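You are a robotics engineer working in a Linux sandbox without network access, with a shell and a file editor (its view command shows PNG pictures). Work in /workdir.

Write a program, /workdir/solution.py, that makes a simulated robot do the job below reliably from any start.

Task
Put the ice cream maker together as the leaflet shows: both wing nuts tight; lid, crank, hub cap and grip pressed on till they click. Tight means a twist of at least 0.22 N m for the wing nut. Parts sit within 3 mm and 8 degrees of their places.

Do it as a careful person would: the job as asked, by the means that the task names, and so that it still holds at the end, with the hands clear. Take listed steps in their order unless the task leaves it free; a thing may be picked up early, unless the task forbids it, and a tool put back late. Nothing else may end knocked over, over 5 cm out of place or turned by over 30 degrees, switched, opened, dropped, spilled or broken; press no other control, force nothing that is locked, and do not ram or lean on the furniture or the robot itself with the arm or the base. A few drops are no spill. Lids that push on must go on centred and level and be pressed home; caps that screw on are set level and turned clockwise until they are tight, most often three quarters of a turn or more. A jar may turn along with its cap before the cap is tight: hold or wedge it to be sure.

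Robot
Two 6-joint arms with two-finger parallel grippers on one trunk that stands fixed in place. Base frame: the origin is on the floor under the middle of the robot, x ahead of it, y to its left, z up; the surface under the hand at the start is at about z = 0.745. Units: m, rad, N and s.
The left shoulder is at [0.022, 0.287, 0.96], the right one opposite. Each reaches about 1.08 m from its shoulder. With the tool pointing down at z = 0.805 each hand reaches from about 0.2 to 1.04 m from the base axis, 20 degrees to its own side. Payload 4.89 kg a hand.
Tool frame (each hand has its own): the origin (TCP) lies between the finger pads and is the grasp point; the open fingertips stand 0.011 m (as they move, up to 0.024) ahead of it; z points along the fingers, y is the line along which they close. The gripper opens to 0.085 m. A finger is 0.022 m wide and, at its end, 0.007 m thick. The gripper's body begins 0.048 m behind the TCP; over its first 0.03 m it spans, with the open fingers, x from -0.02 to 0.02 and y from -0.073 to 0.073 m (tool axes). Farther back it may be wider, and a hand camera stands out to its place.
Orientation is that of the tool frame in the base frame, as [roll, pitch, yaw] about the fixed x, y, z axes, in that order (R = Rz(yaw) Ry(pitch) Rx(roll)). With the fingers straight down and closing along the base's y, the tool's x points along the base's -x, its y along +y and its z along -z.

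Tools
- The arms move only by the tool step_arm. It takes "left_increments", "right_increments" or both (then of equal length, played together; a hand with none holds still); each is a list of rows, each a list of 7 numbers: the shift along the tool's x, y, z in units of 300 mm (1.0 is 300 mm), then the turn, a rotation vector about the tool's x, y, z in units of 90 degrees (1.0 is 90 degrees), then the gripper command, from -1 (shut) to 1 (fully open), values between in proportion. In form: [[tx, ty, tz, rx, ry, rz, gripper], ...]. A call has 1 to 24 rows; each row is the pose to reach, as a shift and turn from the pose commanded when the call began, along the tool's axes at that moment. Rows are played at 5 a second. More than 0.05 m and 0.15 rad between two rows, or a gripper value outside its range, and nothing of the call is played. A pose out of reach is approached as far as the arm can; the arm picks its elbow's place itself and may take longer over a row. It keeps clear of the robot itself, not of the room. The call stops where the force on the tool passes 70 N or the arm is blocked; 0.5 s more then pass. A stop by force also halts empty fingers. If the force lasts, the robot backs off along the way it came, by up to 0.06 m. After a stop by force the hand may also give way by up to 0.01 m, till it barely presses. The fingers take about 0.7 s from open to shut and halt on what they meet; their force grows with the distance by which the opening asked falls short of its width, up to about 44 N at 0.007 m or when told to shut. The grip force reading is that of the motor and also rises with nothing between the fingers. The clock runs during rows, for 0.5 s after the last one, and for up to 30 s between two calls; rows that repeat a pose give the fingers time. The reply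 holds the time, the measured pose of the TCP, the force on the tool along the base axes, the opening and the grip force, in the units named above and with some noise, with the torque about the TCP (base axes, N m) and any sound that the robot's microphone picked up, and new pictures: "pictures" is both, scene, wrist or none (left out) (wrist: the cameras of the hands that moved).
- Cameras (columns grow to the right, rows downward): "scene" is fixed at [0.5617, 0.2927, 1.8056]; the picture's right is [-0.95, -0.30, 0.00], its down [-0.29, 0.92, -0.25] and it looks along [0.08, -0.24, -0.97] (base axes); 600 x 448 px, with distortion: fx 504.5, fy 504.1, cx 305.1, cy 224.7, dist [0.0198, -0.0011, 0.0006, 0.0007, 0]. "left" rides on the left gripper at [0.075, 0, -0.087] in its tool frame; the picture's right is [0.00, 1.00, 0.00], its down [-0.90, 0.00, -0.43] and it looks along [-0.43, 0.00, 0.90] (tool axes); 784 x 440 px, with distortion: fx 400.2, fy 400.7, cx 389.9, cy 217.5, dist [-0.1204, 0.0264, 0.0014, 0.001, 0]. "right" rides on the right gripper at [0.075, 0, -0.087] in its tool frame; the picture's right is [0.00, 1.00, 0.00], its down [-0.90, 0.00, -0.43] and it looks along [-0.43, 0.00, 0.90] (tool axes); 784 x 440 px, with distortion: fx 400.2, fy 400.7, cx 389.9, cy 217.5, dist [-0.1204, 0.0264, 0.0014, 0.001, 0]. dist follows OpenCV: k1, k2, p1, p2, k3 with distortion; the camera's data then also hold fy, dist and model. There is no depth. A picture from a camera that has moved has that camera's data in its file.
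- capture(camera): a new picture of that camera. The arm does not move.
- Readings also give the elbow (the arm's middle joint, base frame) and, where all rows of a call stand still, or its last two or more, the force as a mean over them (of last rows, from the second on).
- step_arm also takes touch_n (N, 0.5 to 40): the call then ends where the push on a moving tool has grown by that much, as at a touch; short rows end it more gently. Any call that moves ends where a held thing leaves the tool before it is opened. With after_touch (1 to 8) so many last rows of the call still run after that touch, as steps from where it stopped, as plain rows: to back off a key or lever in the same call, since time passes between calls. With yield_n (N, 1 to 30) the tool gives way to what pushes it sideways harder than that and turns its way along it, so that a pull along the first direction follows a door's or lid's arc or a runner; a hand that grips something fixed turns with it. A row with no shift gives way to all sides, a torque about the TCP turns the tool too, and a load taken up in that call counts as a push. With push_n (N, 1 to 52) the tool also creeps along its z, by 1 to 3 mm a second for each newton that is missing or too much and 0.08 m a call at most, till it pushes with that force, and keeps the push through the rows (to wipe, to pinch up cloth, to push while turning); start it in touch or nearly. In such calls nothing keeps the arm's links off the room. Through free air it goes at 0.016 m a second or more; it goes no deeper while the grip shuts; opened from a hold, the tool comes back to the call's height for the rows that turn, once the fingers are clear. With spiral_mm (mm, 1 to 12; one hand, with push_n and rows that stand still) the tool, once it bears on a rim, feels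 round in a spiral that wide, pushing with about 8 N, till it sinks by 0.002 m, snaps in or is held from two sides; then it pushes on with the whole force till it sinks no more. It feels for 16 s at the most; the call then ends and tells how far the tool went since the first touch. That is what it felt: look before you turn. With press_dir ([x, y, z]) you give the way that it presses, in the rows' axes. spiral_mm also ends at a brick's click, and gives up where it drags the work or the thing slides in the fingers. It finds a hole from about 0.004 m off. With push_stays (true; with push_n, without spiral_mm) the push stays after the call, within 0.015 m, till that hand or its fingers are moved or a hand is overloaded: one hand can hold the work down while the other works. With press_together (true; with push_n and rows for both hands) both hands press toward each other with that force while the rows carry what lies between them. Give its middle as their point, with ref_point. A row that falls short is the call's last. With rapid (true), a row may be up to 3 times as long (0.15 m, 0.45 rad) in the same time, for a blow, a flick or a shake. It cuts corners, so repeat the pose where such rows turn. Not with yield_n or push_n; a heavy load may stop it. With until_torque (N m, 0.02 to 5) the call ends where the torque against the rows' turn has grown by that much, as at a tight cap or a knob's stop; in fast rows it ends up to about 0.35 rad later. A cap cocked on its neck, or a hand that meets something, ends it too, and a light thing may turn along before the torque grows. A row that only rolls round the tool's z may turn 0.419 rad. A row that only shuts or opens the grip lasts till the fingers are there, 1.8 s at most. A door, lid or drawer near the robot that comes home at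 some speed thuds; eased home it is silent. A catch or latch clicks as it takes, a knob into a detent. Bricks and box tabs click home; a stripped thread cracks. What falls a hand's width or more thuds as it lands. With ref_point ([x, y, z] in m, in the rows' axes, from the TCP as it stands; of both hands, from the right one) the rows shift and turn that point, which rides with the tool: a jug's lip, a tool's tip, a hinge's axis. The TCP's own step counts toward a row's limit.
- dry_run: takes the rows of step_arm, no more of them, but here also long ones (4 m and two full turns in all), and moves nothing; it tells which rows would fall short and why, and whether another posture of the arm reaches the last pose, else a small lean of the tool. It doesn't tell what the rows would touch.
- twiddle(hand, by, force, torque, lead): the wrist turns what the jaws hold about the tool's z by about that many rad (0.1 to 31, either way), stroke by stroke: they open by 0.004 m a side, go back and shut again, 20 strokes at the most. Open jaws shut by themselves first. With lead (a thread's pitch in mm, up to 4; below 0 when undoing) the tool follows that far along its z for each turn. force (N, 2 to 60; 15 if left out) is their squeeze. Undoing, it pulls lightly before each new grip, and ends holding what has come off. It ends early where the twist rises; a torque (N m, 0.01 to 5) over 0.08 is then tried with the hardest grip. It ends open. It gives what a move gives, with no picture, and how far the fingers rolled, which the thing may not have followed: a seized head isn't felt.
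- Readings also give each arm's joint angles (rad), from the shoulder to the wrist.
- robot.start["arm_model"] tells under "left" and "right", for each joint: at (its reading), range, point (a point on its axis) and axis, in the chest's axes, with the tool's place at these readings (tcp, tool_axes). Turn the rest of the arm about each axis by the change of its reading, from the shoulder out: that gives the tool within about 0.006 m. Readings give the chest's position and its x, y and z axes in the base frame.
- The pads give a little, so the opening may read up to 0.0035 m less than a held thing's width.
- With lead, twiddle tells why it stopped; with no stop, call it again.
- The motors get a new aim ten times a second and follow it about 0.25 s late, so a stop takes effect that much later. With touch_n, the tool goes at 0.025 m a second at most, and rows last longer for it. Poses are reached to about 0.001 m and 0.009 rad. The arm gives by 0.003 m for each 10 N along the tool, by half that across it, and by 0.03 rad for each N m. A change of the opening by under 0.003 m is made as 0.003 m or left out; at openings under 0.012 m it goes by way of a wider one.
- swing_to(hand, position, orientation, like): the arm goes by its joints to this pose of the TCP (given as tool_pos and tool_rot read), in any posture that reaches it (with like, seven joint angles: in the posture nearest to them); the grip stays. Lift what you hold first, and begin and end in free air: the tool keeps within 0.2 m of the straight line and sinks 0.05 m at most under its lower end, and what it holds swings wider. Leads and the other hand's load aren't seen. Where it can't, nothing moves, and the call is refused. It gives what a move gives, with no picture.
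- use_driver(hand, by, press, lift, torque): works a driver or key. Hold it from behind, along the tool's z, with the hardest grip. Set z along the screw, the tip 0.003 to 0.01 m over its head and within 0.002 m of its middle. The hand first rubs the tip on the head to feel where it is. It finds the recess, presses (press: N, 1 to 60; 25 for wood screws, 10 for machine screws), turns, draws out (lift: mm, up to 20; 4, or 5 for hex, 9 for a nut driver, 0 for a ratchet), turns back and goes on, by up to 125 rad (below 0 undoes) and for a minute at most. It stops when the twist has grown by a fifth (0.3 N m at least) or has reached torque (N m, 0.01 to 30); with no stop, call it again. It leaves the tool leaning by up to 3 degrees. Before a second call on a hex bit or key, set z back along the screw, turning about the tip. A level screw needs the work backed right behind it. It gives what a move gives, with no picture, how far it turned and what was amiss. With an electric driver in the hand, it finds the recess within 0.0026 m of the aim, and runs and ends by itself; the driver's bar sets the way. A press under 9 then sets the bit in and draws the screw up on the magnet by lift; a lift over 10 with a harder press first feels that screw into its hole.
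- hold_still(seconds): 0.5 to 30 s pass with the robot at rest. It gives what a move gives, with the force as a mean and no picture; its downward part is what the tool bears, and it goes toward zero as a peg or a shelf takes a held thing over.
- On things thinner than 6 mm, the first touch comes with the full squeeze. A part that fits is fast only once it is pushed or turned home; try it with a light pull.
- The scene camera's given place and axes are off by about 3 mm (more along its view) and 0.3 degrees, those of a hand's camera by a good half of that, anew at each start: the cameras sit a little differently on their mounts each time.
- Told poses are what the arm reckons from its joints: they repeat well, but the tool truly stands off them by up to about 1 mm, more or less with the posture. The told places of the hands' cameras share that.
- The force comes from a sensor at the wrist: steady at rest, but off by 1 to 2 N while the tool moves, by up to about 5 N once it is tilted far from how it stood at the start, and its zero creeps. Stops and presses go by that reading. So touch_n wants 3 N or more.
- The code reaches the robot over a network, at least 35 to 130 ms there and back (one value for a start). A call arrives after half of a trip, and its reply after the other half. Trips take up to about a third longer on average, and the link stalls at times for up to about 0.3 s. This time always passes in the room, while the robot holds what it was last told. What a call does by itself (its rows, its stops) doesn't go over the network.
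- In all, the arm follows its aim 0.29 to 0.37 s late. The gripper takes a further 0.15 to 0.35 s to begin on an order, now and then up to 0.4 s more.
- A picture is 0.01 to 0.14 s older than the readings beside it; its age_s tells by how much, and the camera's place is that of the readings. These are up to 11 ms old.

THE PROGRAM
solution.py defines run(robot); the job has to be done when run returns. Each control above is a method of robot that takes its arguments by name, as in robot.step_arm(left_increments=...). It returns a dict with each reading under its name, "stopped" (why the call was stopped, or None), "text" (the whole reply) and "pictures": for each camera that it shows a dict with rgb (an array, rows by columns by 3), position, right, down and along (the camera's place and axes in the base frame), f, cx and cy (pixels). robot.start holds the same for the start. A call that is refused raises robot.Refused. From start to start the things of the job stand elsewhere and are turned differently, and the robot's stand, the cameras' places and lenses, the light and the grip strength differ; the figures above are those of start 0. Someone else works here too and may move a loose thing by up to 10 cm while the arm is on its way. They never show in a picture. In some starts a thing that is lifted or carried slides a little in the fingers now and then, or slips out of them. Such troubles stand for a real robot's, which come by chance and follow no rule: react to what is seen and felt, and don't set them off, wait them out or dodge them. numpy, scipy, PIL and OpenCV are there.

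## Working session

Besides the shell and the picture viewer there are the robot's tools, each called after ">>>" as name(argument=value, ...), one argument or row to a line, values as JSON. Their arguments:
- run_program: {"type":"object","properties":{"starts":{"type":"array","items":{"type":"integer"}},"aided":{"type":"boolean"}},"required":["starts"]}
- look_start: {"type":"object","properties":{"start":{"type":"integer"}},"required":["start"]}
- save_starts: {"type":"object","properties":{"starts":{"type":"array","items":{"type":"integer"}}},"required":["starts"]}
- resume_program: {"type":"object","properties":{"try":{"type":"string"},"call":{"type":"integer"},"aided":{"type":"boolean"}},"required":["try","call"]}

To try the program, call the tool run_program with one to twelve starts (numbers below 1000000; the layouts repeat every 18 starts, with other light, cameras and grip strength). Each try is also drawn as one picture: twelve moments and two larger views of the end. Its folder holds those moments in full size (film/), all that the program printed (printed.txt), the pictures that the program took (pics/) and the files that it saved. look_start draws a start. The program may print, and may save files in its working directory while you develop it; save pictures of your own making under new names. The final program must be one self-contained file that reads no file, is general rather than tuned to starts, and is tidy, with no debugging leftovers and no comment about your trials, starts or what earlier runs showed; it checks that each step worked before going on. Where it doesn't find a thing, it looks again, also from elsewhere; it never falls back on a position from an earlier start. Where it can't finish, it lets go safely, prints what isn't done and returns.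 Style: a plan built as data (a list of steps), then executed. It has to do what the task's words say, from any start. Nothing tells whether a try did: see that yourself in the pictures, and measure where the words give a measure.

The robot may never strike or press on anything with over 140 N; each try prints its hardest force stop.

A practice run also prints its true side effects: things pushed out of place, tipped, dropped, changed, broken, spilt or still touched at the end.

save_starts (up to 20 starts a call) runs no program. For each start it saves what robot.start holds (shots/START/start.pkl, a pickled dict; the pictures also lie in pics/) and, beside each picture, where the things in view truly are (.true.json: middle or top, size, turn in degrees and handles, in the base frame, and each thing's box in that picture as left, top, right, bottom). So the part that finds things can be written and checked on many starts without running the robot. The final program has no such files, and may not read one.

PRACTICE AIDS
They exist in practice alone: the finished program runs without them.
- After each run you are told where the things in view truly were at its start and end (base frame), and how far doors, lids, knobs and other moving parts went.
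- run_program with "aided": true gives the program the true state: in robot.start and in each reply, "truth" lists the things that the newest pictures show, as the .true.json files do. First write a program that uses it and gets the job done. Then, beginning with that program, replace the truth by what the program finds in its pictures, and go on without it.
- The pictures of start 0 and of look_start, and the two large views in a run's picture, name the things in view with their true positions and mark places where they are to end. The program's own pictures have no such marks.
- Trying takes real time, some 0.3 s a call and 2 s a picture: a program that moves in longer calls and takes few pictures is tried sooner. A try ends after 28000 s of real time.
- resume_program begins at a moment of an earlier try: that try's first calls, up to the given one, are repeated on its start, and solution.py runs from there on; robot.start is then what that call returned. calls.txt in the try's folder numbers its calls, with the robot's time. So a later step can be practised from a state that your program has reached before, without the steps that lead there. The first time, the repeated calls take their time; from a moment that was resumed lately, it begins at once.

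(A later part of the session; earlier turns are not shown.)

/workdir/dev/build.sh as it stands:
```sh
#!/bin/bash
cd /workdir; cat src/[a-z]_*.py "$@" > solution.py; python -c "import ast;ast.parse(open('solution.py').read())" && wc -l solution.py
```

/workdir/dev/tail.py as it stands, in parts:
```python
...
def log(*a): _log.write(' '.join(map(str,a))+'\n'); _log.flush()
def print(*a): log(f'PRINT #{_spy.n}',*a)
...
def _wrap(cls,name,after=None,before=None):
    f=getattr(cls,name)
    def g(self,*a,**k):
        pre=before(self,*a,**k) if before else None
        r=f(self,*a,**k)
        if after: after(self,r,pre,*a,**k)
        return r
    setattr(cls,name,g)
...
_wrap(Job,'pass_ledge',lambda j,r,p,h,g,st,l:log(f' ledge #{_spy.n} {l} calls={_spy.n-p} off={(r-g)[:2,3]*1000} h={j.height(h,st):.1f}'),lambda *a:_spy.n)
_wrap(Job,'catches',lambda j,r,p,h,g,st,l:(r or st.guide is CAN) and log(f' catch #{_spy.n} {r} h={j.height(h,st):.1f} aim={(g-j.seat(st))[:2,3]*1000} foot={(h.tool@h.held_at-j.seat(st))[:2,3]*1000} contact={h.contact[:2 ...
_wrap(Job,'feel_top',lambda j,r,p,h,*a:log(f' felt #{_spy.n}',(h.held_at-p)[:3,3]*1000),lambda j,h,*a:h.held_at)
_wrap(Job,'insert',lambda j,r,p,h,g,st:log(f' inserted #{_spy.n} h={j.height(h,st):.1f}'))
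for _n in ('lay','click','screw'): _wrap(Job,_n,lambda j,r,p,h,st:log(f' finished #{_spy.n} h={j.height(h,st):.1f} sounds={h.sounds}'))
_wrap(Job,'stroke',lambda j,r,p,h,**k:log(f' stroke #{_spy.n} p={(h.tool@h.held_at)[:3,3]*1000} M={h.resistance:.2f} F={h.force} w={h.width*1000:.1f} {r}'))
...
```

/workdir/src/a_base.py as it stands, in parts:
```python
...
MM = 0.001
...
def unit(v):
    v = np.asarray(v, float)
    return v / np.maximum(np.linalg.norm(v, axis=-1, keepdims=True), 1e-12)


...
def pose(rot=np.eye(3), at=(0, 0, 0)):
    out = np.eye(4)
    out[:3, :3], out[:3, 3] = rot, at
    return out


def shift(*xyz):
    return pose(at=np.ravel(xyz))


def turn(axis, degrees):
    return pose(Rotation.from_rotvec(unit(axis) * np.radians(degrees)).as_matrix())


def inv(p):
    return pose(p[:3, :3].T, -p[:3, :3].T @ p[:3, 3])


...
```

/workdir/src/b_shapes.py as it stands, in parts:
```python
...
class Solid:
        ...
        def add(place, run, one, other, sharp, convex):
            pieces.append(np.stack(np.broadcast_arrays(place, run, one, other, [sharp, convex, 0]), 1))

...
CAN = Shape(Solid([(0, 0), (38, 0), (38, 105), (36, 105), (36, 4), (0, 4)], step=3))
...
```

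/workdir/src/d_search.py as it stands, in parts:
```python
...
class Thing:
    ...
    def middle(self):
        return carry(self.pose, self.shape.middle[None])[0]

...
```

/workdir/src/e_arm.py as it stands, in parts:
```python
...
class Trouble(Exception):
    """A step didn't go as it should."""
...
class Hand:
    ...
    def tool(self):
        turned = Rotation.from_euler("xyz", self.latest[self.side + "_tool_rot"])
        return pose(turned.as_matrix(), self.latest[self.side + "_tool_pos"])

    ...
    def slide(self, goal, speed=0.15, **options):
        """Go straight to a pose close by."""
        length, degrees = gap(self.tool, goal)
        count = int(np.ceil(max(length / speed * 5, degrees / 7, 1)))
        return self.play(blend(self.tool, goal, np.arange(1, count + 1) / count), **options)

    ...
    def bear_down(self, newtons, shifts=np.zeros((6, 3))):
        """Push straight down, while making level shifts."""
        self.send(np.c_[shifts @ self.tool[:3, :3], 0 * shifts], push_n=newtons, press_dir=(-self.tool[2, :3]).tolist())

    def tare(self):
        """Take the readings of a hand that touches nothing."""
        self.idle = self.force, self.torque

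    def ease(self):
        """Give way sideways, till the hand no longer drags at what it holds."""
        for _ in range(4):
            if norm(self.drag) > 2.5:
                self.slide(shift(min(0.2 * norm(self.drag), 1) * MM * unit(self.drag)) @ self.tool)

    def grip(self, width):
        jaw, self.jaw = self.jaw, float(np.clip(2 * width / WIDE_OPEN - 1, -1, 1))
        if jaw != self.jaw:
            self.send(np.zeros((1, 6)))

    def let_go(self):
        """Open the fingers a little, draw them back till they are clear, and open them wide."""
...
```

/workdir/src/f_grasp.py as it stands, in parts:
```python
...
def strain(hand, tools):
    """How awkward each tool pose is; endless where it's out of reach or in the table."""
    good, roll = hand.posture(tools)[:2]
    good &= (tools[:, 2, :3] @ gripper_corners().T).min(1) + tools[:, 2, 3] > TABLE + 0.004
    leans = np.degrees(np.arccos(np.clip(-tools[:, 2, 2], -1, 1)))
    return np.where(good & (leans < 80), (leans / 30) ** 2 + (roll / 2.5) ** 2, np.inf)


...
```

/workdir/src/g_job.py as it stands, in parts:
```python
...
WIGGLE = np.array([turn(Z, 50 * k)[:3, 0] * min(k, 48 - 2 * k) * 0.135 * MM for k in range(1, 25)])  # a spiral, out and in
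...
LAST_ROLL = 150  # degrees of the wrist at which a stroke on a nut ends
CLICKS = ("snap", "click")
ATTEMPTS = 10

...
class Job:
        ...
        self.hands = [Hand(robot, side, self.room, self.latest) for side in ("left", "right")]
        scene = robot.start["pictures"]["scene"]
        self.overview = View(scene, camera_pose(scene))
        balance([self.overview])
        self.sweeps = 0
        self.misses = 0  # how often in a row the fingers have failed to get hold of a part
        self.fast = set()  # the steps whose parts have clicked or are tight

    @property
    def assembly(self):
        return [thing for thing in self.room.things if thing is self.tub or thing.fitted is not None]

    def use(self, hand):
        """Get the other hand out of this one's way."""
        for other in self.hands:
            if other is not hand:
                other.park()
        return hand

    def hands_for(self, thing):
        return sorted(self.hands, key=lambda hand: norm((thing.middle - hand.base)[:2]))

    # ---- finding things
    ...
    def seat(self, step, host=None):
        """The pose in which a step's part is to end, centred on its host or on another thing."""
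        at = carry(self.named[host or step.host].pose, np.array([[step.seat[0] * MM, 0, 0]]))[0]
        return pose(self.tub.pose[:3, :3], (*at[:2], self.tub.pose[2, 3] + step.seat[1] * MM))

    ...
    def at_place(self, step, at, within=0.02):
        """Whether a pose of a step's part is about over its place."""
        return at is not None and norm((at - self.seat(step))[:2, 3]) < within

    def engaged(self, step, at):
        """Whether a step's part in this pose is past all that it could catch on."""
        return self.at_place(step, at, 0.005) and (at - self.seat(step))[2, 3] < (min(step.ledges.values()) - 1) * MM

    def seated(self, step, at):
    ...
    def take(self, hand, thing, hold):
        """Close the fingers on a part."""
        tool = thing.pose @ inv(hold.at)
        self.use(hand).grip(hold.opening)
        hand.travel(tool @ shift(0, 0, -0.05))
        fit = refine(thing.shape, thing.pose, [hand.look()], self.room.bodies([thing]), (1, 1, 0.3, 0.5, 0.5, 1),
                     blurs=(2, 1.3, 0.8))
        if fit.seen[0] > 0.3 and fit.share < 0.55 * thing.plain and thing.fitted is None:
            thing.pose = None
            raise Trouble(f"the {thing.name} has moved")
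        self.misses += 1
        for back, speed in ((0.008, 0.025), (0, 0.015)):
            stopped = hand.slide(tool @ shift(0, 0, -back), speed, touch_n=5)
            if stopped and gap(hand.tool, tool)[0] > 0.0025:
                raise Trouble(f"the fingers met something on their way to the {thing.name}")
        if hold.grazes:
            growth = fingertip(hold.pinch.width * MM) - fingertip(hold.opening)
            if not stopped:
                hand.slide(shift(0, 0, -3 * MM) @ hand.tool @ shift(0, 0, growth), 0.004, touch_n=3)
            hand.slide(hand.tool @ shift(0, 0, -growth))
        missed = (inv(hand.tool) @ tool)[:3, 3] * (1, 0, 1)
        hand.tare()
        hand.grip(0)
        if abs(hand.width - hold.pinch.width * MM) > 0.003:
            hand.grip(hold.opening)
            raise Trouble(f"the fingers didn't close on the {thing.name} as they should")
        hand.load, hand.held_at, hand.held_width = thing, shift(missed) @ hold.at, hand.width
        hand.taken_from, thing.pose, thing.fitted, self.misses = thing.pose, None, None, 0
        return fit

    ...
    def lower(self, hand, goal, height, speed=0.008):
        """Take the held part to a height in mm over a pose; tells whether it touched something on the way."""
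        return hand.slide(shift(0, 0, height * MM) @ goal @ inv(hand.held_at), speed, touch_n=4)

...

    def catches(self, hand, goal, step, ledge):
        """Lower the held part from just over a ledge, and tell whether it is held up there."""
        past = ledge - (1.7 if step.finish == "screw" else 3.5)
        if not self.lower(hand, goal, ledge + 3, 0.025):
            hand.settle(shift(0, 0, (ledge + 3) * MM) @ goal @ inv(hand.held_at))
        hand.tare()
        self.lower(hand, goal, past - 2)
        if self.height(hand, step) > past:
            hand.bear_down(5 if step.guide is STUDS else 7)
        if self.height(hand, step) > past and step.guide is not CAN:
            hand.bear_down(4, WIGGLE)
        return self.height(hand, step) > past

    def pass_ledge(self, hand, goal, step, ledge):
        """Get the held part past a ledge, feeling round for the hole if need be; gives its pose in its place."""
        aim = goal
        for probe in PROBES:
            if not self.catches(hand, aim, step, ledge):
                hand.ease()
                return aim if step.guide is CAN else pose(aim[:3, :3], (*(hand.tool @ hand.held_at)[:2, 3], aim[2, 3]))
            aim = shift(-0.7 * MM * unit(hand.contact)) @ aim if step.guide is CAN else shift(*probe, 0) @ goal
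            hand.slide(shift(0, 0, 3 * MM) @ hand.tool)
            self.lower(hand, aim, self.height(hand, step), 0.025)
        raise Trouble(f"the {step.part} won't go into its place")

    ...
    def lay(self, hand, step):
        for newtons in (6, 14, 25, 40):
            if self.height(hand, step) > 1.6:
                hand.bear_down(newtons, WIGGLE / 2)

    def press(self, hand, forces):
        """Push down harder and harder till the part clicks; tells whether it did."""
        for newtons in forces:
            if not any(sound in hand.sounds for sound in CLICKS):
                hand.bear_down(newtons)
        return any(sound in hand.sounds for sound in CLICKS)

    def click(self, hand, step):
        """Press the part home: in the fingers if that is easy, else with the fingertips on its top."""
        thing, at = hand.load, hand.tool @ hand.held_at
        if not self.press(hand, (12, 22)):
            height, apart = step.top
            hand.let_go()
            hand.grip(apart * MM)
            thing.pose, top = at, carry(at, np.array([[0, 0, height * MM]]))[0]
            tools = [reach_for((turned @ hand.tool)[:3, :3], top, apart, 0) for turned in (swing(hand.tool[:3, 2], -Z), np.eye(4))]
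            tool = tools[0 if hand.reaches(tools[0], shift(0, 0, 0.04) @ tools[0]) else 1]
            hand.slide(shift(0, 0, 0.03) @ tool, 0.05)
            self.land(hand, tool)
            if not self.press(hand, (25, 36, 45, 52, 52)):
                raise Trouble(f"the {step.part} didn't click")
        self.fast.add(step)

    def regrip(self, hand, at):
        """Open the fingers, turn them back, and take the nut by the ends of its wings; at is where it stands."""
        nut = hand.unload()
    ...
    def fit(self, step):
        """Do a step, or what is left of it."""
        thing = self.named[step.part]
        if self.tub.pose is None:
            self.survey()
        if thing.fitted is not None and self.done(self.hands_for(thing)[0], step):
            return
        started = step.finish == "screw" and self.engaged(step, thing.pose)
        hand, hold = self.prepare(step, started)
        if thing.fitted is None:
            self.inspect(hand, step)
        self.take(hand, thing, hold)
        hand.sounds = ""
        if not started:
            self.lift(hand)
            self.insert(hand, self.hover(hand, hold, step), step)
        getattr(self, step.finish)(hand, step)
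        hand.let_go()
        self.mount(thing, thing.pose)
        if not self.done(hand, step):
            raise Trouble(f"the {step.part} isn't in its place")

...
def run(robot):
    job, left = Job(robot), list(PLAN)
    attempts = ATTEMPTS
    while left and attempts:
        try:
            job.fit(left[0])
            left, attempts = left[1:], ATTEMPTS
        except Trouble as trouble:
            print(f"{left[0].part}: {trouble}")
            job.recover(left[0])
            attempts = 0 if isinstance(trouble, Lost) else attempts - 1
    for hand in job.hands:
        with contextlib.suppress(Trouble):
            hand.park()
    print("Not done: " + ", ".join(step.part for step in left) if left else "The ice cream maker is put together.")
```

```bash
cd /workdir; grep -h -E "^ ledge #[0-9]+ 11 " runs/02[123]_start*/log.txt | sed -E 's/.*calls=([0-9]+).*h=(.*)/\1:\2/' | tr '\n' ' '; echo; grep -h -E "^ ledge #[0-9]+ 101 " runs/02[123]_start*/log.txt | sed -E 's/.*calls=([0-9]+).*h=(.*)/\1:\2/' | tr '\n' ' '; echo; grep -E "take|PRINT|drag|polish" runs/023_start101/log.txt | grep -i crank | cut -c1-200; grep -E "take|PRINT|drag|polish" runs/023_start121/log.txt | grep -i nut | cut -c1-200
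```

```text
2:7.8 5:7.4 2:7.7 2:9.1 2:7.5 3:7.2 2:9.1 4:7.5 3:7.1 4:7.3 4:7.7 3:7.4 4:7.7 3:7.4 5:7.4 5:7.2 5:7.7 3:7.4 4:7.3 2:7.6 2:7.4 4:7.3 2:9.0 3:7.6 2:7.5 2:7.3 3:7.7 3:7.5 4:7.5 2:7.4 7:7.4 
3:95.1 7:96.1 4:96.1 2:95.6 2:95.1 2:95.8 3:96.2 4:96.1 8:96.2 16:95.6 15:95.4 11:95.6 2:95.6 4:95.5 2:95.6 2:95.3 4:95.6 15:95.3 2:95.9 20:95.3 
 polish #650 crank share=0.55 [60.2 54.8 49.3] seen=[100.   92.3 100. ] c=[ 625.5 -116.3  762.9] yaw=-98 tilt=90.4 ERR=[ 0.5 -0.3 -0.1] true yaw=-98.0 tilt=90
 take #650 right crank (66, 0, 37) open=31 cost=6.3 lean 50->42 tilt 90->12 [ 725.  -163.9  757.7]
 polish #670 crank share=0.56 [59.1 49.6 60.2] seen=[100. 100. 100.] c=[ 727.  -200.1  773.6] yaw=-91 tilt=13.2 ERR=[ 1.  -0.1  0.6] true yaw=-91.0 tilt=13
 take #676 right crank (0, 0, 12) open=36 cost=2.7 lean 13->0 tilt 13->0 [769.8  31.4 905.3]
PRINT #684 crank: the crank slipped out of the fingers
 polish #719 crank share=0.55 [58.7 54.6 51.8] seen=[100. 100. 100.] c=[ 772.2 -179.5  767. ] yaw=-120 tilt=90.4 ERR=[ 1.2 -0.5  0. ] true yaw=-120.0 tilt=90
 take #719 right crank (66, 0, 37) open=31 cost=19.7 lean 10->55 tilt 90->25 [ 732.8 -167.2  760.5]
PRINT #726 crank: the fingers didn't close on the crank as they should
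 polish #735 crank share=0.56 [58.2 57.7 51.2] seen=[100. 100. 100.] c=[ 767.4 -176.8  767. ] yaw=-123 tilt=90.5 ERR=[ 1.4 -0.8  0. ] true yaw=-123.0 tilt=90
 take #735 right crank (66, 0, 37) open=31 cost=19.7 lean 10->56 tilt 90->25 [ 732.8 -167.2  760.5]
PRINT #742 crank: the fingers didn't close on the crank as they should
 polish #751 crank share=0.54 [56.6 58.4 48.4] seen=[100. 100. 100.] c=[ 762.2 -174.5  767. ] yaw=-124 tilt=90.6 ERR=[ 1.2 -0.5  0. ] true yaw=-124.0 tilt=90
 drag #751 crank [ 762.2 -174.5  767. ]
 dragged #758 crank [ 774.2 -174.5  767. ]
 polish #764 crank share=0.54 [56.5 57.3 49.4] seen=[100. 100. 100.] c=[ 767.5 -170.9  767.1] yaw=-124 tilt=90.6 ERR=[ 0.5 -0.9  0.1] true yaw=-124.0 tilt=90
 take #764 right crank (66, 0, 37) open=31 cost=19.8 lean 10->56 tilt 91->25 [ 732.8 -167.2  760.5]
PRINT #771 crank: the fingers didn't close on the crank as they should
 polish #780 crank share=0.56 [58.7 55.3 53.9] seen=[100.   99.6 100. ] c=[ 762.2 -165.6  766.9] yaw=-125 tilt=90.7 ERR=[ 1.2 -0.6 -0.1] true yaw=-125.0 tilt=90
 take #780 right crank (66, 0, 37) open=31 cost=19.8 lean 10->56 tilt 91->25 [ 732.8 -167.2  760.5]
PRINT #787 crank: the fingers didn't close on the crank as they should
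 polish #796 crank share=0.53 [56.  54.  49.4] seen=[100. 100. 100.] c=[ 757.  -160.5  767.4] yaw=-126 tilt=90.7 ERR=[ 1.  -0.5  0.4] true yaw=-126.0 tilt=90
 drag #796 crank [ 757.  -160.5  767.4]
 dragged #803 crank [ 757.  -200.5  767.4]
 polish #809 crank share=0.55 [53.7 55.5 56.2] seen=[100.  100.   98.8] c=[ 756.  -199.3  767.3] yaw=-126 tilt=89.0 ERR=[ 1.  -0.3  0.3] true yaw=-126.0 tilt=90
 take #809 right crank (66, 0, 37) open=31 cost=5.4 lean 50->40 tilt 89->12 [ 725.  -163.9  757.7]
 polish #830 crank share=0.59 [60.5 56.9 60.6] seen=[100. 100. 100.] c=[ 725.9 -199.9  773.7] yaw=-92 tilt=13.3 ERR=[0.9 0.1 0.7] true yaw=-91.0 tilt=13
 take #836 right crank (0, 0, 12) open=36 cost=3.0 lean 13->0 tilt 13->0 [771.   30.  906.5]
 polish #250 first wing nut share=0.49 [45.1 51.  52.2] seen=[100. 100. 100.] c=[ 561.7 -212.5  754. ] yaw=52 tilt=89.5 ERR=[ 0.7  0.5 -0. ] true yaw=-128.0 tilt=90
 take #250 right first wing nut (0, 0, 13) open=49 cost=39.1 lean 0->65 tilt 90->25 [ 726.3 -254.   758.8]
PRINT #254 first wing nut: the fingers met something on their way to the first wing nut
 polish #263 first wing nut share=0.47 [45.2 50.6 45.7] seen=[100. 100. 100.] c=[ 561.6 -212.4  754. ] yaw=52 tilt=89.6 ERR=[ 0.6  0.6 -0. ] true yaw=-128.0 tilt=90
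 take #263 right first wing nut (0, 0, 13) open=49 cost=39.0 lean 0->65 tilt 90->25 [ 726.3 -254.   758.8]
PRINT #268 first wing nut: the fingers met something on their way to the first wing nut
 polish #277 first wing nut share=0.49 [48.3 51.  46.4] seen=[100. 100. 100.] c=[ 561.6 -212.3  753.8] yaw=52 tilt=89.8 ERR=[ 0.6  0.7 -0.2] true yaw=-128.0 tilt=90
 drag #277 first wing nut [ 561.6 -212.3  753.8]
 dragged #284 first wing nut [ 549.6 -212.3  753.8]
 polish #290 first wing nut share=0.47 [46.  48.8 46.4] seen=[100. 100. 100.] c=[ 550.4 -213.7  753.8] yaw=52 tilt=89.1 ERR=[ 0.4  1.3 -0.2] true yaw=-128.0 tilt=90
 take #290 right first wing nut (0, 0, 13) open=53 cost=28.0 lean 0->64 tilt 89->25 [ 726.3 -254.   758.8]
 polish #312 first wing nut share=0.53 [55.5 54.1 49.9] seen=[100. 100. 100.] c=[ 726.3 -253.8  765.3] yaw=-3 tilt=0.0 ERR=[1.3 1.2 0.3] true yaw=177.0 tilt=0
 take #318 right first wing nut (0, 0, 6.5) open=42 cost=0.0 lean 0->0 tilt 0->0 [618.9  -2.7 896.1]
 polish #435 second wing nut share=0.46 [47.7 45.8 43.9] seen=[100. 100. 100.] c=[ 651.1 -144.   760. ] yaw=-113 tilt=41.4 ERR=[1.1 1.  1. ] true yaw=-113.0 tilt=42
 take #435 right second wing nut (0, 0, 6.5) open=42 cost=6.5 lean 23->60 tilt 41->0 [ 725. -200.  755.]
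 polish #455 second wing nut share=0.54 [51.4 54.8 56.4] seen=[100. 100. 100.] c=[ 726.  -199.8  765.4] yaw=151 tilt=0.0 ERR=[1.  0.2 0.4] true yaw=-29.0 tilt=0
 take #461 right second wing nut (0, 0, 6.5) open=42 cost=0.1 lean 0->0 tilt 0->0 [805.2 -20.3 897.1]
PRINT #558 second wing nut: the tub turns along with the nut
 take #567 right second wing nut (0, 0, 13) open=67 cost=0.4 lean 0->0 tilt 0->0 [805.5 -20.6 897.2]
```

```bash
cd /workdir; cat > /tmp/e1.py <<'E'
def sub(f,a,b):
    s=open(f).read(); assert s.count(a)==1,(f,a,s.count(a)); open(f,'w').write(s.replace(a,b))
G='src/g_job.py'; A='src/e_arm.py'
sub(A,'''    @property
    def contact(self):
        """Where the foot of the held part is borne up, as a level step from its middle."""
        force, foot = self.force - self.idle[0], self.tool[:3, :3] @ self.held_at[:3, 3]
        return np.cross(Z, self.torque - self.idle[1] - np.cross(foot, force)) / max(force[2], 1)

''','''    @property
    def clicked(self):
        """Whether a part was heard to click home, and not to pop out since."""
        return max(self.sounds.rfind("snap"), self.sounds.rfind("click")) > self.sounds.rfind("pop")

''')
sub(G,'CLICKS = ("snap", "click")\nATTEMPTS = 10','ATTEMPTS = 14')
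sub(G,'''        return self.at_place(step, at, 0.005) and (at - self.seat(step))[2, 3] < (min(step.ledges.values()) - 1) * MM
''','''        past = min(step.ledges.values()) - (1 if step.finish == "screw" else 3.5)
        return self.at_place(step, at, 0.005) and (at - self.seat(step))[2, 3] < past * MM
''')
sub(G,'''        if abs(hand.width - hold.pinch.width * MM) > 0.003:
            hand.grip(hold.opening)
''','''        if hand.width < 0.003 and thing.fitted is not None:
            thing.pose = thing.fitted = None
        if abs(hand.width - hold.pinch.width * MM) > 0.003:
            hand.grip(hold.opening)
''')
sub(G,'''    def catches(self, hand, goal, step, ledge):
        """Lower the held part from just over a ledge, and tell whether it is held up there."""
''','''    def dip(self, hand, goal, step, ledge):
        """Bring the held part's foot over a rim aslant, low edge first, and right it; tells whether it got past."""
        leans = [goal @ turn(Z, yaw) @ turn(X, 12) @ turn(Z, -yaw) for yaw in range(0, 360, 90)]
        tools = shift(0, 0, (ledge + 10) * MM) @ np.array(leans) @ inv(hand.held_at)
        leaning = leans[np.argmin(strain(hand, tools))]
        to_low_edge = unit(leaning[:3, 2] * (1, 1, 0)) * MM
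        self.lower(hand, shift(-3 * to_low_edge) @ leaning, ledge + 11, 0.025)
        hand.tare()
        for aside, height in ((-3, 2), (1.5, 1), (1.5, -10)):
            self.lower(hand, shift(aside * to_low_edge) @ leaning, ledge + height)
        if self.height(hand, step) < ledge - 7:
            self.lower(hand, goal, ledge - 15, 0.02)
        return self.height(hand, step) < ledge - 7

    def drop(self, hand, goal, step, ledge):
        """Lower the held part straight from just over a ledge; tells whether it got past."""
''')
sub(G,'''        if self.height(hand, step) > past and step.guide is not CAN:
            hand.bear_down(4, WIGGLE)
        return self.height(hand, step) > past
''','''        if self.height(hand, step) > past:
            hand.bear_down(4, WIGGLE)
        return self.height(hand, step) < past
''')
sub(G,'''            if not self.catches(hand, aim, step, ledge):
                hand.ease()
                return aim if step.guide is CAN else pose(aim[:3, :3], (*(hand.tool @ hand.held_at)[:2, 3], aim[2, 3]))
            aim = shift(-0.7 * MM * unit(hand.contact)) @ aim if step.guide is CAN else shift(*probe, 0) @ goal
            hand.slide(shift(0, 0, 3 * MM) @ hand.tool)
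''','''            if (self.dip if step.guide is CAN else self.drop)(hand, aim, step, ledge):
                hand.ease()
                return aim if step.guide is CAN else pose(aim[:3, :3], (*(hand.tool @ hand.held_at)[:2, 3], aim[2, 3]))
            aim = shift(*probe, 0) @ goal
            hand.slide(shift(0, 0, max(3, ledge + 3 - self.height(hand, step)) * MM) @ hand.tool)
''')
sub(G,'''        for newtons in forces:
            if not any(sound in hand.sounds for sound in CLICKS):
                hand.bear_down(newtons)
        return any(sound in hand.sounds for sound in CLICKS)
''','''        for newtons in forces:
            hand.bear_down(newtons)
            if hand.clicked:
                break
''')
sub(G,'"""Push down harder and harder till the part clicks; tells whether it did."""','"""Push down harder and harder till the part clicks."""')
sub(G,'''        if not self.press(hand, (12, 22)):
            height, apart = step.top
            hand.let_go()
            hand.grip(apart * MM)
''','''        self.press(hand, (12, 22))
        home = hand.clicked
        hand.let_go()
        if not (home and hand.clicked):
            height, apart = step.top
            hand.grip(apart * MM)
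''')
sub(G,'''            if not self.press(hand, (25, 36, 45, 52, 52)):
                raise Trouble(f"the {step.part} didn't click")
        self.fast.add(step)
''','''            self.press(hand, (25, 36, 45, 52, 52))
            hand.let_go()
        if not hand.clicked:
            raise Trouble(f"the {step.part} didn't click")
        self.fast.add(step)
''')
sub(G,'''                hand.bear_down(newtons, WIGGLE / 2)
''','''                hand.bear_down(newtons, WIGGLE / 2)
        hand.let_go()
''')
sub(G,'''                self.fast.add(step)
                return
''','''                self.fast.add(step)
                hand.let_go()
                return
''')
sub(G,'''        getattr(self, step.finish)(hand, step)
        hand.let_go()
''','''        getattr(self, step.finish)(hand, step)
''')
E
python /tmp/e1.py; grep -n "def click" -A24 src/g_job.py; grep -n "def lay" -A6 src/g_job.py; sed -n 1,60p dev/fake.py
```

```text
482:    def click(self, hand, step):
483-        """Press the part home: in the fingers if that is easy, else with the fingertips on its top."""
484-        thing, at = hand.load, hand.tool @ hand.held_at
485-        self.press(hand, (12, 22))
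486-        home = hand.clicked
487-        hand.let_go()
488-        if not (home and hand.clicked):
489-            height, apart = step.top
490-            hand.grip(apart * MM)
491-            thing.pose, top = at, carry(at, np.array([[0, 0, height * MM]]))[0]
492-            tools = [reach_for((turned @ hand.tool)[:3, :3], top, apart, 0) for turned in (swing(hand.tool[:3, 2], -Z), np.eye(4))]
493-            tool = tools[0 if hand.reaches(tools[0], shift(0, 0, 0.04) @ tools[0]) else 1]
494-            hand.slide(shift(0, 0, 0.03) @ tool, 0.05)
495-            self.land(hand, tool)
496-            self.press(hand, (25, 36, 45, 52, 52))
497-            hand.let_go()
498-        if not hand.clicked:
499-            raise Trouble(f"the {step.part} didn't click")
500-        self.fast.add(step)
501-
502-    def regrip(self, hand, at):
503-        """Open the fingers, turn them back, and take the nut by the ends of its wings; at is where it stands."""
504-        nut = hand.unload()
505-        back = 180 if hand.width > 0.02 else 270 if np.degrees(hand.roll) > 270 - LAST_ROLL else 90
506-        hand.grip(0.058)
469:    def lay(self, hand, step):
470-        for newtons in (6, 14, 25, 40):
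471-            if self.height(hand, step) > 1.6:
472-                hand.bear_down(newtons, WIGGLE / 2)
473-        hand.let_go()
474-
475-    def press(self, hand, forces):
"""a stand-in robot that only follows the rows, to try the planning offline"""
from lib import *
class Fake:
    class Refused(Exception): pass
    def __init__(s,st):
        s.start=pickle.load(open(f'/workdir/shots/{st}/start.pkl','rb'))
        s.start['truth']=[t for f in glob.glob(f'/workdir/shots/{st}/pics/*.true.json') for t in json.load(open(f))['things']]
        s.r={k:v for k,v in s.start.items() if k not in('pictures','truth')}; s.calls=0; s.least=0; s.strokes=0; s.r['stopped']=None; s.r['heard']='snap'
    def T(s,h): return pose(Rotation.from_euler('xyz',s.r[h+'_tool_rot']).as_matrix(),s.r[h+'_tool_pos'])
    def step_arm(s,**k):
        for h in('left','right'):
            rows=k.get(h+'_increments')
            if rows:
                assert len(rows)<=24; T=s.T(h); prev=np.eye(4)
                for r in rows:
                    D=pose(Rotation.from_rotvec(np.array(r[3:6])*np.pi/2).as_matrix(),np.array(r[:3])*0.3)
                    d,a=gap(prev,D); assert d<0.05 and a<(24 if not np.any(r[:5]) else 8.59),(d,a); prev=D
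                T=T@D; s.r[h+'_tool_pos']=T[:3,3]; s.r[h+'_tool_rot']=Rotation.from_matrix(T[:3,:3]).as_euler('xyz')
                s.r[h+'_gripper_width']=max(s.least,(rows[-1][6]+1)*0.0425)
                s.r['time_s']=round(s.r['time_s']+0.2*len(rows)+0.6,1); s.calls+=1
        return dict(s.r)
    def capture(s,camera):
        p=dict(s.start['pictures'][camera])
        if camera!='scene':
            e=s.T(camera)@CAMERA; p.update(position=e[:3,3],right=e[:3,0],down=e[:3,1],along=e[:3,2])
        return {'pictures':{camera:p}}
```

```bash
cd /workdir; cat > /tmp/e2.py <<'E'
def sub(f,a,b):
    s=open(f).read(); assert s.count(a)==1,(f,a,s.count(a)); open(f,'w').write(s.replace(a,b))
G='src/g_job.py'; T='dev/tail.py'
sub(G,'''        leans = [goal @ turn(Z, yaw) @ turn(X, 12) @ turn(Z, -yaw) for yaw in range(0, 360, 90)]
        tools = shift(0, 0, (ledge + 10) * MM) @ np.array(leans) @ inv(hand.held_at)
        leaning = leans[np.argmin(strain(hand, tools))]
''','''        leans = np.array([goal @ turn(X, 12), goal @ turn(X, -12)])
        leaning = leans[np.argmin(strain(hand, shift(0, 0, (ledge + 11) * MM) @ leans @ inv(hand.held_at)))]
''')
sub(G,'''        except Trouble as trouble:
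            print(f"{left[0].part}: {trouble}")
''','''        except Exception as trouble:  # whatever went wrong, the hands must let go safely
            print(f"{left[0].part}: {trouble}")
''')
s=open(T).read()
a=s.index("_wrap(Job,'catches'"); b=s.index('\n',a)
s=s[:a]+"""_wrap(Job,'drop',lambda j,r,p,h,g,st,l:r or log(f' catch #{_spy.n} h={j.height(h,st):.1f} aim={(g-j.seat(st))[:2,3]*1000} foot={(h.tool@h.held_at-j.seat(st))[:2,3]*1000} F={h.force}'))
_wrap(Job,'dip',lambda j,r,p,h,g,st,l:log(f' dip #{_spy.n} {r} h={j.height(h,st):.1f} aim={(g-j.seat(st))[:2,3]*1000} foot={(h.tool@h.held_at-j.seat(st))[:2,3]*1000} F={h.force}'))
_fit0=Job.fit
def _fit1(j,st):
    try: return _fit0(j,st)
    except Trouble: raise
    except Exception: log('Error',traceback.format_exc()); raise
Job.fit=_fit1"""+s[b:]
s=s.replace("log(f' finished #{_spy.n} h={j.height(h,st):.1f} sounds={h.sounds}')","log(f' finished #{_spy.n} h={(j.named[st.part].pose-j.seat(st))[2,3]*1000:.1f} sounds={h.sounds}')")
open(T,'w').write(s)
E
python /tmp/e2.py; dev/build.sh; cat dev/par.sh; time dev/par.sh dev/p1.py > /tmp/p1.txt 2>&1; cut -c1-200 /tmp/p1.txt
```

```text
2142 solution.py
#!/bin/bash
export OMP_NUM_THREADS=1 OPENBLAS_NUM_THREADS=1
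(python $1 18 19 20 21 22 23 24 25 26 > /tmp/o1 2>&1 &  python $1 27 28 29 30 31 32 33 34 35 > /tmp/o2 2>&1; wait); cat /tmp/o1 /tmp/o2
0 12s t=586 . . . . . . . rcra(92>12 L50>43 o24 c7) . . . .
1 10s t=563 . . . . . . . . . . .
2 15s t=630 . . . . . . . . rcra(90>12 L50>41 o24 c7) . rcap(89>25 L40>24 o24 c21) . . .
3 12s t=582 . . . . . . . rcra(90>12 L50>42 o24 c6) . . rgri(87>0 L42>47 o24 c8) .
4 14s t=638 . . . . . . lnut(90>25 L0>65 o24 c32) . . . . rgri(87>0 L20>67 o24 c9) .
5 9s t=568 . . . . . . . . . . .
6 16s t=621 . . . . . lnut(129>129 L10>10 o24 c33) lnut(129>25 L60>44 o24 c24) . . . . . rgri(112>0 L60>52 o24 c9) .
7 25s t=666 . . . . lbus(179>179 L0>0 o24 c61) lbus(179>90 L40>49 o24 c35) lbus(90>0 L40>50 o24 c5) . . . rnut(37>0 L22>15 o24 c2) . rcra(90>12 L50>42 o24 c6) . . . .
8 16s t=668 . . . . . . . lcra(95>12 L51>46 o24 c6) . lcap(179>90 L60>29 o24 c38) rcap(90>25 L40>25 o24 c18) . . .
9 17s t=698 . ldas(99>99 L30>30 o24 c66) ldas(99>0 L33>70 o24 c9) . . lbri(19>25 L20>21 o24 c29) lbri(25>0 L25>1 o24 c4) . . . . . rcra(93>12 L50>44 o24 c7) . . . rgri(86>0 L33>56 o24 c8) .
10 10s t=554 . . . . . . . . . rgri(88>0 L40>48 o24 c7) .
11 16s t=654 . . . rbri(13>0 L20>22 o24 c19) . . . lnut(0>0 L10>10 o24 c7) . rcra(90>12 L50>42 o24 c6) . . . .
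12 12s t=578 . . . . . . . . . . .
13 14s t=634 . . . . . rnut(43>0 L23>61 o24 c7) . drag[-12.   0.] rnut(90>25 L0>65 o10 c32) rnut(25>0 L13>14 o24 c1) . . . . .
14 14s t=622 . . . . . . rnut(128>25 L50>53 o24 c24) rnut(25>0 L10>15 o24 c1) . rcra(90>12 L50>41 o24 c6) . . . .
15 14s t=612 . . . . . . . . rcra(91>12 L50>42 o24 c7) . . rgri(84>0 L33>54 o24 c7) .
16 15s t=647 . . . . lbus(61>0 L13>60 o24 c8) . . . rnut(39>0 L30>9 o24 c3) . rcra(92>12 L50>43 o24 c7) . . . .
17 12s t=581 . . . . . rnut(21>0 L31>50 o24 c8) . . . . . .
real	2m10.069s
user	4m5.762s
sys	0m4.598s
```

```bash
cd /workdir; dev/build.sh dev/tail.py; du -sh runs | cut -f1; df -h /workdir | tail -1
```

```text
2230 solution.py
4.3G
/dev/vda        252G  6.8G   75G   9% /
```

>>> run_program(
  starts=[107,108,109,111,113,118,122],
  aided=true,
)

```text
start 107: the program ran to its end; ended at 1204 s after 622 calls; force stops 0; side effects: none; picture: runs/024_start107/film.png
truly, at the start (base frame, m): ice cream maker tub middle [0.767, 0.015, 0.826], turned -88.0 degrees; cream can middle [0.907, 0.334, 0.807], turned 98.0 degrees; dasher middle [0.778, 0.196, 0.841], turned -30.0 degrees; freezer bridge middle [0.851, -0.291, 0.769], turned -90.0 degrees; shaft bushing middle [0.67, 0.204, 0.765], turned 176.0 degrees; cream can lid middle [0.669, 0.359, 0.767], turned 50.0 degrees; wing nut middle [0.784, -0.143, 0.757], turned 121.0 degrees; wing nut middle [0.62, -0.216, 0.765], turned 53.0 degrees; freezer crank middle [0.671, -0.239, 0.777], turned -90.0 degrees; hub cap middle [0.934, -0.34, 0.754], turned 129.0 degrees; crank grip middle [0.755, -0.376, 0.768], turned 93.0 degrees; first ice cream maker parts board middle [0.778, 0.298, 0.756], turned -95.0 degrees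; second ice cream maker parts board middle [0.751, -0.291, 0.759], turned -90.0 degrees
truly, at the end (base frame, m): ice cream maker tub middle [0.765, 0.018, 0.826], turned -87.0 degrees; cream can middle [0.766, 0.018, 0.813], turned 61.0 degrees; dasher middle [0.766, 0.017, 0.851], turned -86.0 degrees; freezer bridge middle [0.766, 0.017, 0.891], turned 93.0 degrees; shaft bushing middle [0.766, 0.017, 0.895], turned 172.0 degrees; cream can lid middle [0.766, 0.018, 0.87], turned 25.0 degrees; wing nut middle [0.761, 0.112, 0.907], turned 17.0 degrees; wing nut middle [0.77, -0.076, 0.907], turned -10.0 degrees; freezer crank middle [0.768, -0.015, 0.929], turned -87.0 degrees; hub cap middle [0.766, 0.017, 0.937], turned 149.0 degrees; crank grip middle [0.77, -0.049, 0.953], turned 42.0 degrees

start 108: the program ran to its end; ended at 1295 s after 663 calls; force stops 0; side effects: none; picture: runs/024_start108/film.png
truly, at the start (base frame, m): ice cream maker tub middle [0.7, 0.015, 0.826], turned 178.0 degrees; cream can middle [0.854, 0.365, 0.807], turned 26.0 degrees; dasher middle [0.78, 0.175, 0.841], turned 124.0 degrees; freezer bridge middle [0.816, -0.248, 0.766], turned 168.0 degrees; shaft bushing middle [0.638, 0.221, 0.765], turned -131.0 degrees; cream can lid middle [0.639, 0.345, 0.767], turned 5.0 degrees; wing nut middle [0.753, -0.146, 0.765], turned -55.0 degrees; wing nut middle [0.592, -0.146, 0.765], turned 120.0 degrees; freezer crank middle [0.574, -0.219, 0.763], turned -14.0 degrees; hub cap middle [0.589, -0.352, 0.764], turned -22.0 degrees; crank grip middle [0.653, -0.323, 0.768], turned -130.0 degrees; first ice cream maker parts board middle [0.741, 0.28, 0.756], turned -90.0 degrees; second ice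 cream maker parts board middle [0.716, -0.275, 0.759], turned -91.0 degrees
truly, at the end (base frame, m): ice cream maker tub middle [0.701, 0.014, 0.826], turned 176.0 degrees; cream can middle [0.702, 0.015, 0.813], turned 8.0 degrees; dasher middle [0.702, 0.014, 0.851], turned 178.0 degrees; freezer bridge middle [0.7, 0.014, 0.891], turned 176.0 degrees; shaft bushing middle [0.701, 0.014, 0.895], turned -140.0 degrees; cream can lid middle [0.702, 0.015, 0.87], turned -21.0 degrees; wing nut middle [0.795, 0.008, 0.907], turned -168.0 degrees; wing nut middle [0.608, 0.02, 0.907], turned -167.0 degrees; freezer crank middle [0.67, 0.016, 0.929], turned 178.0 degrees; hub cap middle [0.701, 0.014, 0.937], turned 16.0 degrees; crank grip middle [0.636, 0.017, 0.953], turned -4.0 degrees

start 109: the program ran to its end; ended at 1208 s after 619 calls; force stops 0; side effects: none; picture: runs/024_start109/film.png
truly, at the start (base frame, m): ice cream maker tub middle [0.72, 0.147, 0.826], turned -30.0 degrees; cream can middle [0.817, 0.509, 0.807], turned 69.0 degrees; dasher middle [0.886, 0.375, 0.841], turned -152.0 degrees; freezer bridge middle [0.87, -0.14, 0.769], turned -90.0 degrees; shaft bushing middle [0.711, 0.371, 0.765], turned -30.0 degrees; cream can lid middle [0.629, 0.569, 0.765], turned 26.0 degrees; wing nut middle [0.751, -0.019, 0.765], turned 168.0 degrees; wing nut middle [0.748, -0.112, 0.765], turned -177.0 degrees; freezer crank middle [0.69, -0.088, 0.777], turned -90.0 degrees; hub cap middle [0.726, -0.166, 0.764], turned 85.0 degrees; crank grip middle [0.736, -0.325, 0.758], turned -133.0 degrees; second ice cream maker parts board middle [0.77, -0.14, 0.759], turned -90.0 degrees
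truly, at the end (base frame, m): ice cream maker tub middle [0.715, 0.149, 0.826], turned -34.0 degrees; cream can middle [0.714, 0.15, 0.813], turned 40.0 degrees; freezer bridge middle [0.714, 0.149, 0.891], turned 146.0 degrees; shaft bushing middle [0.715, 0.149, 0.895], turned -50.0 degrees; cream can lid middle [0.714, 0.15, 0.87], turned -42.0 degrees; wing nut middle [0.793, 0.097, 0.907], turned 148.0 degrees; wing nut middle [0.636, 0.201, 0.907], turned -153.0 degrees; freezer crank middle [0.742, 0.132, 0.929], turned -32.0 degrees; hub cap middle [0.715, 0.149, 0.937], turned 97.0 degrees; crank grip middle [0.77, 0.114, 0.953], turned -91.0 degrees; first ice cream maker parts board middle [0.767, 0.459, 0.756], turned -95.0 degrees

start 111: the program ran to its end; ended at 1517 s after 803 calls; force stops 0; side effects: none; picture: runs/024_start111/film.png
truly, at the start (base frame, m): ice cream maker tub middle [0.69, -0.05, 0.826], turned -90.0 degrees; cream can middle [0.687, 0.374, 0.805], turned -8.0 degrees; dasher middle [0.803, 0.122, 0.841], turned -126.0 degrees; freezer bridge middle [0.776, -0.331, 0.767], turned -107.0 degrees; shaft bushing middle [0.555, 0.104, 0.765], turned -29.0 degrees; cream can lid middle [0.578, 0.317, 0.767], turned 97.0 degrees; wing nut middle [0.557, -0.323, 0.765], turned -175.0 degrees; wing nut middle [0.603, -0.353, 0.765], turned -84.0 degrees; freezer crank middle [0.555, -0.211, 0.764], turned -96.0 degrees; hub cap middle [0.653, -0.47, 0.764], turned -77.0 degrees; crank grip middle [0.555, -0.382, 0.768], turned 169.0 degrees; second ice cream maker parts board middle [0.644, -0.338, 0.759], turned -92.0 degrees; first ice cream maker parts board middle [0.665, 0.22, 0.756], turned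 -89.0 degrees
truly, at the end (base frame, m): ice cream maker tub middle [0.689, -0.05, 0.826], turned -92.0 degrees; cream can middle [0.69, -0.049, 0.813], turned -58.0 degrees; freezer bridge middle [0.69, -0.049, 0.891], turned -92.0 degrees; shaft bushing middle [0.691, -0.049, 0.895], turned -44.0 degrees; cream can lid middle [0.69, -0.049, 0.87], turned 59.0 degrees; wing nut middle [0.693, 0.044, 0.907], turned -168.0 degrees; wing nut middle [0.686, -0.144, 0.907], turned 0.0 degrees; freezer crank middle [0.69, -0.081, 0.929], turned -92.0 degrees; hub cap middle [0.691, -0.049, 0.937], turned -42.0 degrees; crank grip middle [0.689, -0.115, 0.953], turned 135.0 degrees; second ice cream maker parts board middle [0.644, -0.338, 0.759], turned -92.0 degrees

start 113: the program ran to its end; ended at 1188 s after 608 calls; force stops 0; side effects: none; picture: runs/024_start113/film.png
truly, at the start (base frame, m): ice cream maker tub middle [0.697, 0.095, 0.826], turned 170.0 degrees; cream can middle [0.784, 0.5, 0.807], turned -4.0 degrees; dasher middle [0.789, 0.321, 0.841], turned 44.0 degrees; freezer bridge middle [0.82, -0.19, 0.769], turned -90.0 degrees; shaft bushing middle [0.664, 0.354, 0.765], turned -113.0 degrees; cream can lid middle [0.628, 0.529, 0.767], turned 21.0 degrees; wing nut middle [0.701, -0.138, 0.765], turned 170.0 degrees; wing nut middle [0.776, -0.061, 0.765], turned -85.0 degrees; freezer crank middle [0.64, -0.138, 0.777], turned -90.0 degrees; hub cap middle [0.59, -0.284, 0.764], turned -2.0 degrees; crank grip middle [0.77, -0.383, 0.758], turned 136.0 degrees; first ice cream maker parts board middle [0.696, 0.411, 0.756], turned -90.0 degrees; second ice cream maker parts board middle [0.72, -0.19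, 0.759], turned -90.0 degrees
truly, at the end (base frame, m): ice cream maker tub middle [0.698, 0.094, 0.826], turned 169.0 degrees; cream can middle [0.699, 0.093, 0.813], turned -27.0 degrees; dasher middle [0.7, 0.093, 0.851], turned -12.0 degrees; freezer bridge middle [0.699, 0.093, 0.891], turned 169.0 degrees; shaft bushing middle [0.7, 0.093, 0.895], turned -139.0 degrees; cream can lid middle [0.699, 0.093, 0.87], turned -16.0 degrees; wing nut middle [0.791, 0.076, 0.907], turned 171.0 degrees; wing nut middle [0.606, 0.111, 0.907], turned -158.0 degrees; freezer crank middle [0.669, 0.1, 0.929], turned 169.0 degrees; hub cap middle [0.7, 0.093, 0.937], turned 25.0 degrees; crank grip middle [0.635, 0.107, 0.953], turned 89.0 degrees; first ice cream maker parts board middle [0.696, 0.411, 0.756], turned -90.0 degrees

start 118: the program ran to its end; ended at 1169 s after 613 calls; force stops 0; side effects: none; picture: runs/024_start118/film.png
truly, at the start (base frame, m): ice cream maker tub middle [0.611, -0.081, 0.826], turned 5.0 degrees; cream can middle [0.746, 0.296, 0.807], turned 89.0 degrees; dasher middle [0.679, 0.093, 0.841], turned 62.0 degrees; freezer bridge middle [0.72, -0.34, 0.769], turned -90.0 degrees; shaft bushing middle [0.584, 0.12, 0.765], turned 147.0 degrees; cream can lid middle [0.638, 0.229, 0.767], turned -152.0 degrees; wing nut middle [0.608, -0.282, 0.765], turned -159.0 degrees; wing nut middle [0.488, -0.359, 0.765], turned 49.0 degrees; freezer crank middle [0.54, -0.288, 0.777], turned -90.0 degrees; hub cap middle [0.635, -0.471, 0.764], turned -111.0 degrees; crank grip middle [0.851, -0.423, 0.758], turned -16.0 degrees; first ice cream maker parts board middle [0.615, 0.206, 0.756], turned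 -88.0 degrees; second ice cream maker parts board middle [0.62, -0.34, 0.759], turned -90.0 degrees
truly, at the end (base frame, m): ice cream maker tub middle [0.611, -0.082, 0.826], turned 3.0 degrees; cream can middle [0.611, -0.082, 0.813], turned 56.0 degrees; dasher middle [0.61, -0.081, 0.851], turned 4.0 degrees; freezer bridge middle [0.61, -0.082, 0.891], turned 3.0 degrees; shaft bushing middle [0.611, -0.081, 0.895], turned 138.0 degrees; cream can lid middle [0.611, -0.082, 0.87], turned 176.0 degrees; wing nut middle [0.517, -0.087, 0.907], turned -177.0 degrees; wing nut middle [0.705, -0.077, 0.907], turned 3.0 degrees; freezer crank middle [0.642, -0.079, 0.929], turned 3.0 degrees; hub cap middle [0.61, -0.081, 0.937], turned -77.0 degrees; crank grip middle [0.676, -0.077, 0.953], turned 160.0 degrees; second ice cream maker parts board middle [0.619, -0.34, 0.759], turned -90.0 degrees

start 122: the program ran to its end; ended at 1383 s after 730 calls; force stops 0; side effects: none; picture: runs/024_start122/film.png
truly, at the start (base frame, m): ice cream maker tub middle [0.649, -0.015, 0.826], turned -92.0 degrees; cream can middle [0.675, 0.349, 0.807], turned -88.0 degrees; dasher middle [0.742, 0.187, 0.841], turned -49.0 degrees; freezer bridge middle [0.815, -0.227, 0.765], turned -111.0 degrees; shaft bushing middle [0.546, 0.209, 0.765], turned 25.0 degrees; cream can lid middle [0.566, 0.386, 0.767], turned 166.0 degrees; wing nut middle [0.629, -0.241, 0.765], turned -21.0 degrees; wing nut middle [0.509, -0.16, 0.753], turned 78.0 degrees; freezer crank middle [0.529, -0.284, 0.762], turned 41.0 degrees; hub cap middle [0.638, -0.411, 0.764], turned 112.0 degrees; crank grip middle [0.643, -0.328, 0.768], turned 32.0 degrees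; first ice cream maker parts board middle [0.678, 0.297, 0.756], turned -93.0 degrees; second ice cream maker parts board middle [0.673, -0.301, 0.759], turned -93.0 degrees
truly, at the end (base frame, m): ice cream maker tub middle [0.647, -0.015, 0.826], turned -93.0 degrees; cream can middle [0.647, -0.014, 0.813], turned -129.0 degrees; freezer bridge middle [0.648, -0.015, 0.891], turned -92.0 degrees; shaft bushing middle [0.648, -0.015, 0.895], turned 3.0 degrees; cream can lid middle [0.647, -0.014, 0.87], turned 126.0 degrees; wing nut middle [0.643, -0.109, 0.907], turned -2.0 degrees; wing nut middle [0.651, 0.079, 0.907], turned 13.0 degrees; freezer crank middle [0.648, -0.047, 0.929], turned -90.0 degrees; hub cap middle [0.648, -0.015, 0.937], turned 158.0 degrees; crank grip middle [0.648, -0.081, 0.953], turned 42.0 degrees; second ice cream maker parts board middle [0.673, -0.301, 0.759], turned -93.0 degrees; first ice cream maker parts board middle [0.678, 0.297, 0.756], turned -93.0 degrees
truly, parts that move: brown carton right bottom flap turns from 90 (shut) to 0 (open) degrees: -0 at the start, -0 to -0 on the way, -0 at the end; brown carton back bottom flap turns from 90 (shut) to 0 (open) degrees: 0 at the start, 0 to 0 on the way, 0 at the end; brown carton back wall turns from 90 (shut) to 0 (open) degrees: 178 at the start, 178 to 178 on the way, 178 at the end
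```

```bash
cd /workdir; for r in runs/024_start*; do echo "== $r"; grep -E "PRINT|END|Error| dip |tighten.*True|finished.*sounds=.*(pop|,)" $r/log.txt | sed -E 's/tighten (#[0-9]+) \[.*, ([0-9.]+, [0-9.]+, [0-9.]+)\]/tighten \1 ..\2/' | cut -c1-150; done
```

```text
== runs/024_start107
 dip #90 True h=85.3 aim=[0. 0.] foot=[-0.8 -1.5] F=[ 0.2 -0.4 -1.5]
 tighten #322 ..0.21, 0.25, 0.37 True
PRINT #342 second wing nut: the fingers didn't close on the second wing nut as they should
 tighten #482 ..0.29, 0.34, 0.38 True
PRINT #622 The ice cream maker is put together.
END t 1203.9 real 1774 cpu 125 MB 509
== runs/024_start108
 dip #89 True h=86.0 aim=[0. 0.] foot=[-0.1 -0.6] F=[-0.7  0.4 -1.2]
 tighten #333 ..0.25, 0.34, 0.36 True
 tighten #453 ..0.26, 0.22, 0.36 True
PRINT #663 The ice cream maker is put together.
END t 1294.6 real 1860 cpu 139 MB 503
== runs/024_start109
 dip #88 True h=86.1 aim=[0. 0.] foot=[ 0.4 -0.5] F=[-0.9 -0.4 -0.2]
 tighten #329 ..0.23, 0.28, 0.37 True
 tighten #471 ..0.26, 0.32, 0.4 True
PRINT #619 The ice cream maker is put together.
END t 1208.4 real 1807 cpu 118 MB 509
== runs/024_start111
 dip #92 True h=85.7 aim=[0. 0.] foot=[-0.2 -1. ] F=[-0.3  1.  -0.3]
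 tighten #336 ..0.27, 0.33, 0.43 True
 tighten #460 ..0.28, 0.29, 0.42 True
PRINT #507 crank: the crank slipped out of the fingers
PRINT #575 crank: the crank slipped out of the fingers
PRINT #719 grip: the grip slipped out of the fingers
PRINT #803 The ice cream maker is put together.
END t 1517.3 real 2026 cpu 174 MB 508
== runs/024_start113
 dip #87 True h=86.1 aim=[0. 0.] foot=[ 0.1 -1.7] F=[-0.4 -0.1 -1. ]
 tighten #329 [0.17, 0.29, 0.35] True
 tighten #452 ..0.25, 0.31, 0.43 True
PRINT #608 The ice cream maker is put together.
END t 1187.8 real 1719 cpu 113 MB 508
== runs/024_start118
 dip #91 True h=85.8 aim=[0. 0.] foot=[-1.1 -0.5] F=[-0.1 -0.1 -1.1]
 tighten #346 ..0.28, 0.29, 0.44 True
 tighten #467 ..0.25, 0.23, 0.48 True
PRINT #613 The ice cream maker is put together.
END t 1168.6 real 1731 cpu 115 MB 509
== runs/024_start122
PRINT #45 can: the can slipped out of the fingers
 dip #136 True h=86.5 aim=[0. 0.] foot=[-0.8 -0.4] F=[ 0.2  0.7 -0.8]
 tighten #376 ..0.24, 0.31, 0.39 True
 tighten #511 ..0.25, 0.27, 0.36 True
PRINT #559 crank: the crank slipped out of the fingers
PRINT #730 The ice cream maker is put together.
END t 1383.1 real 1974 cpu 216 MB 509
```

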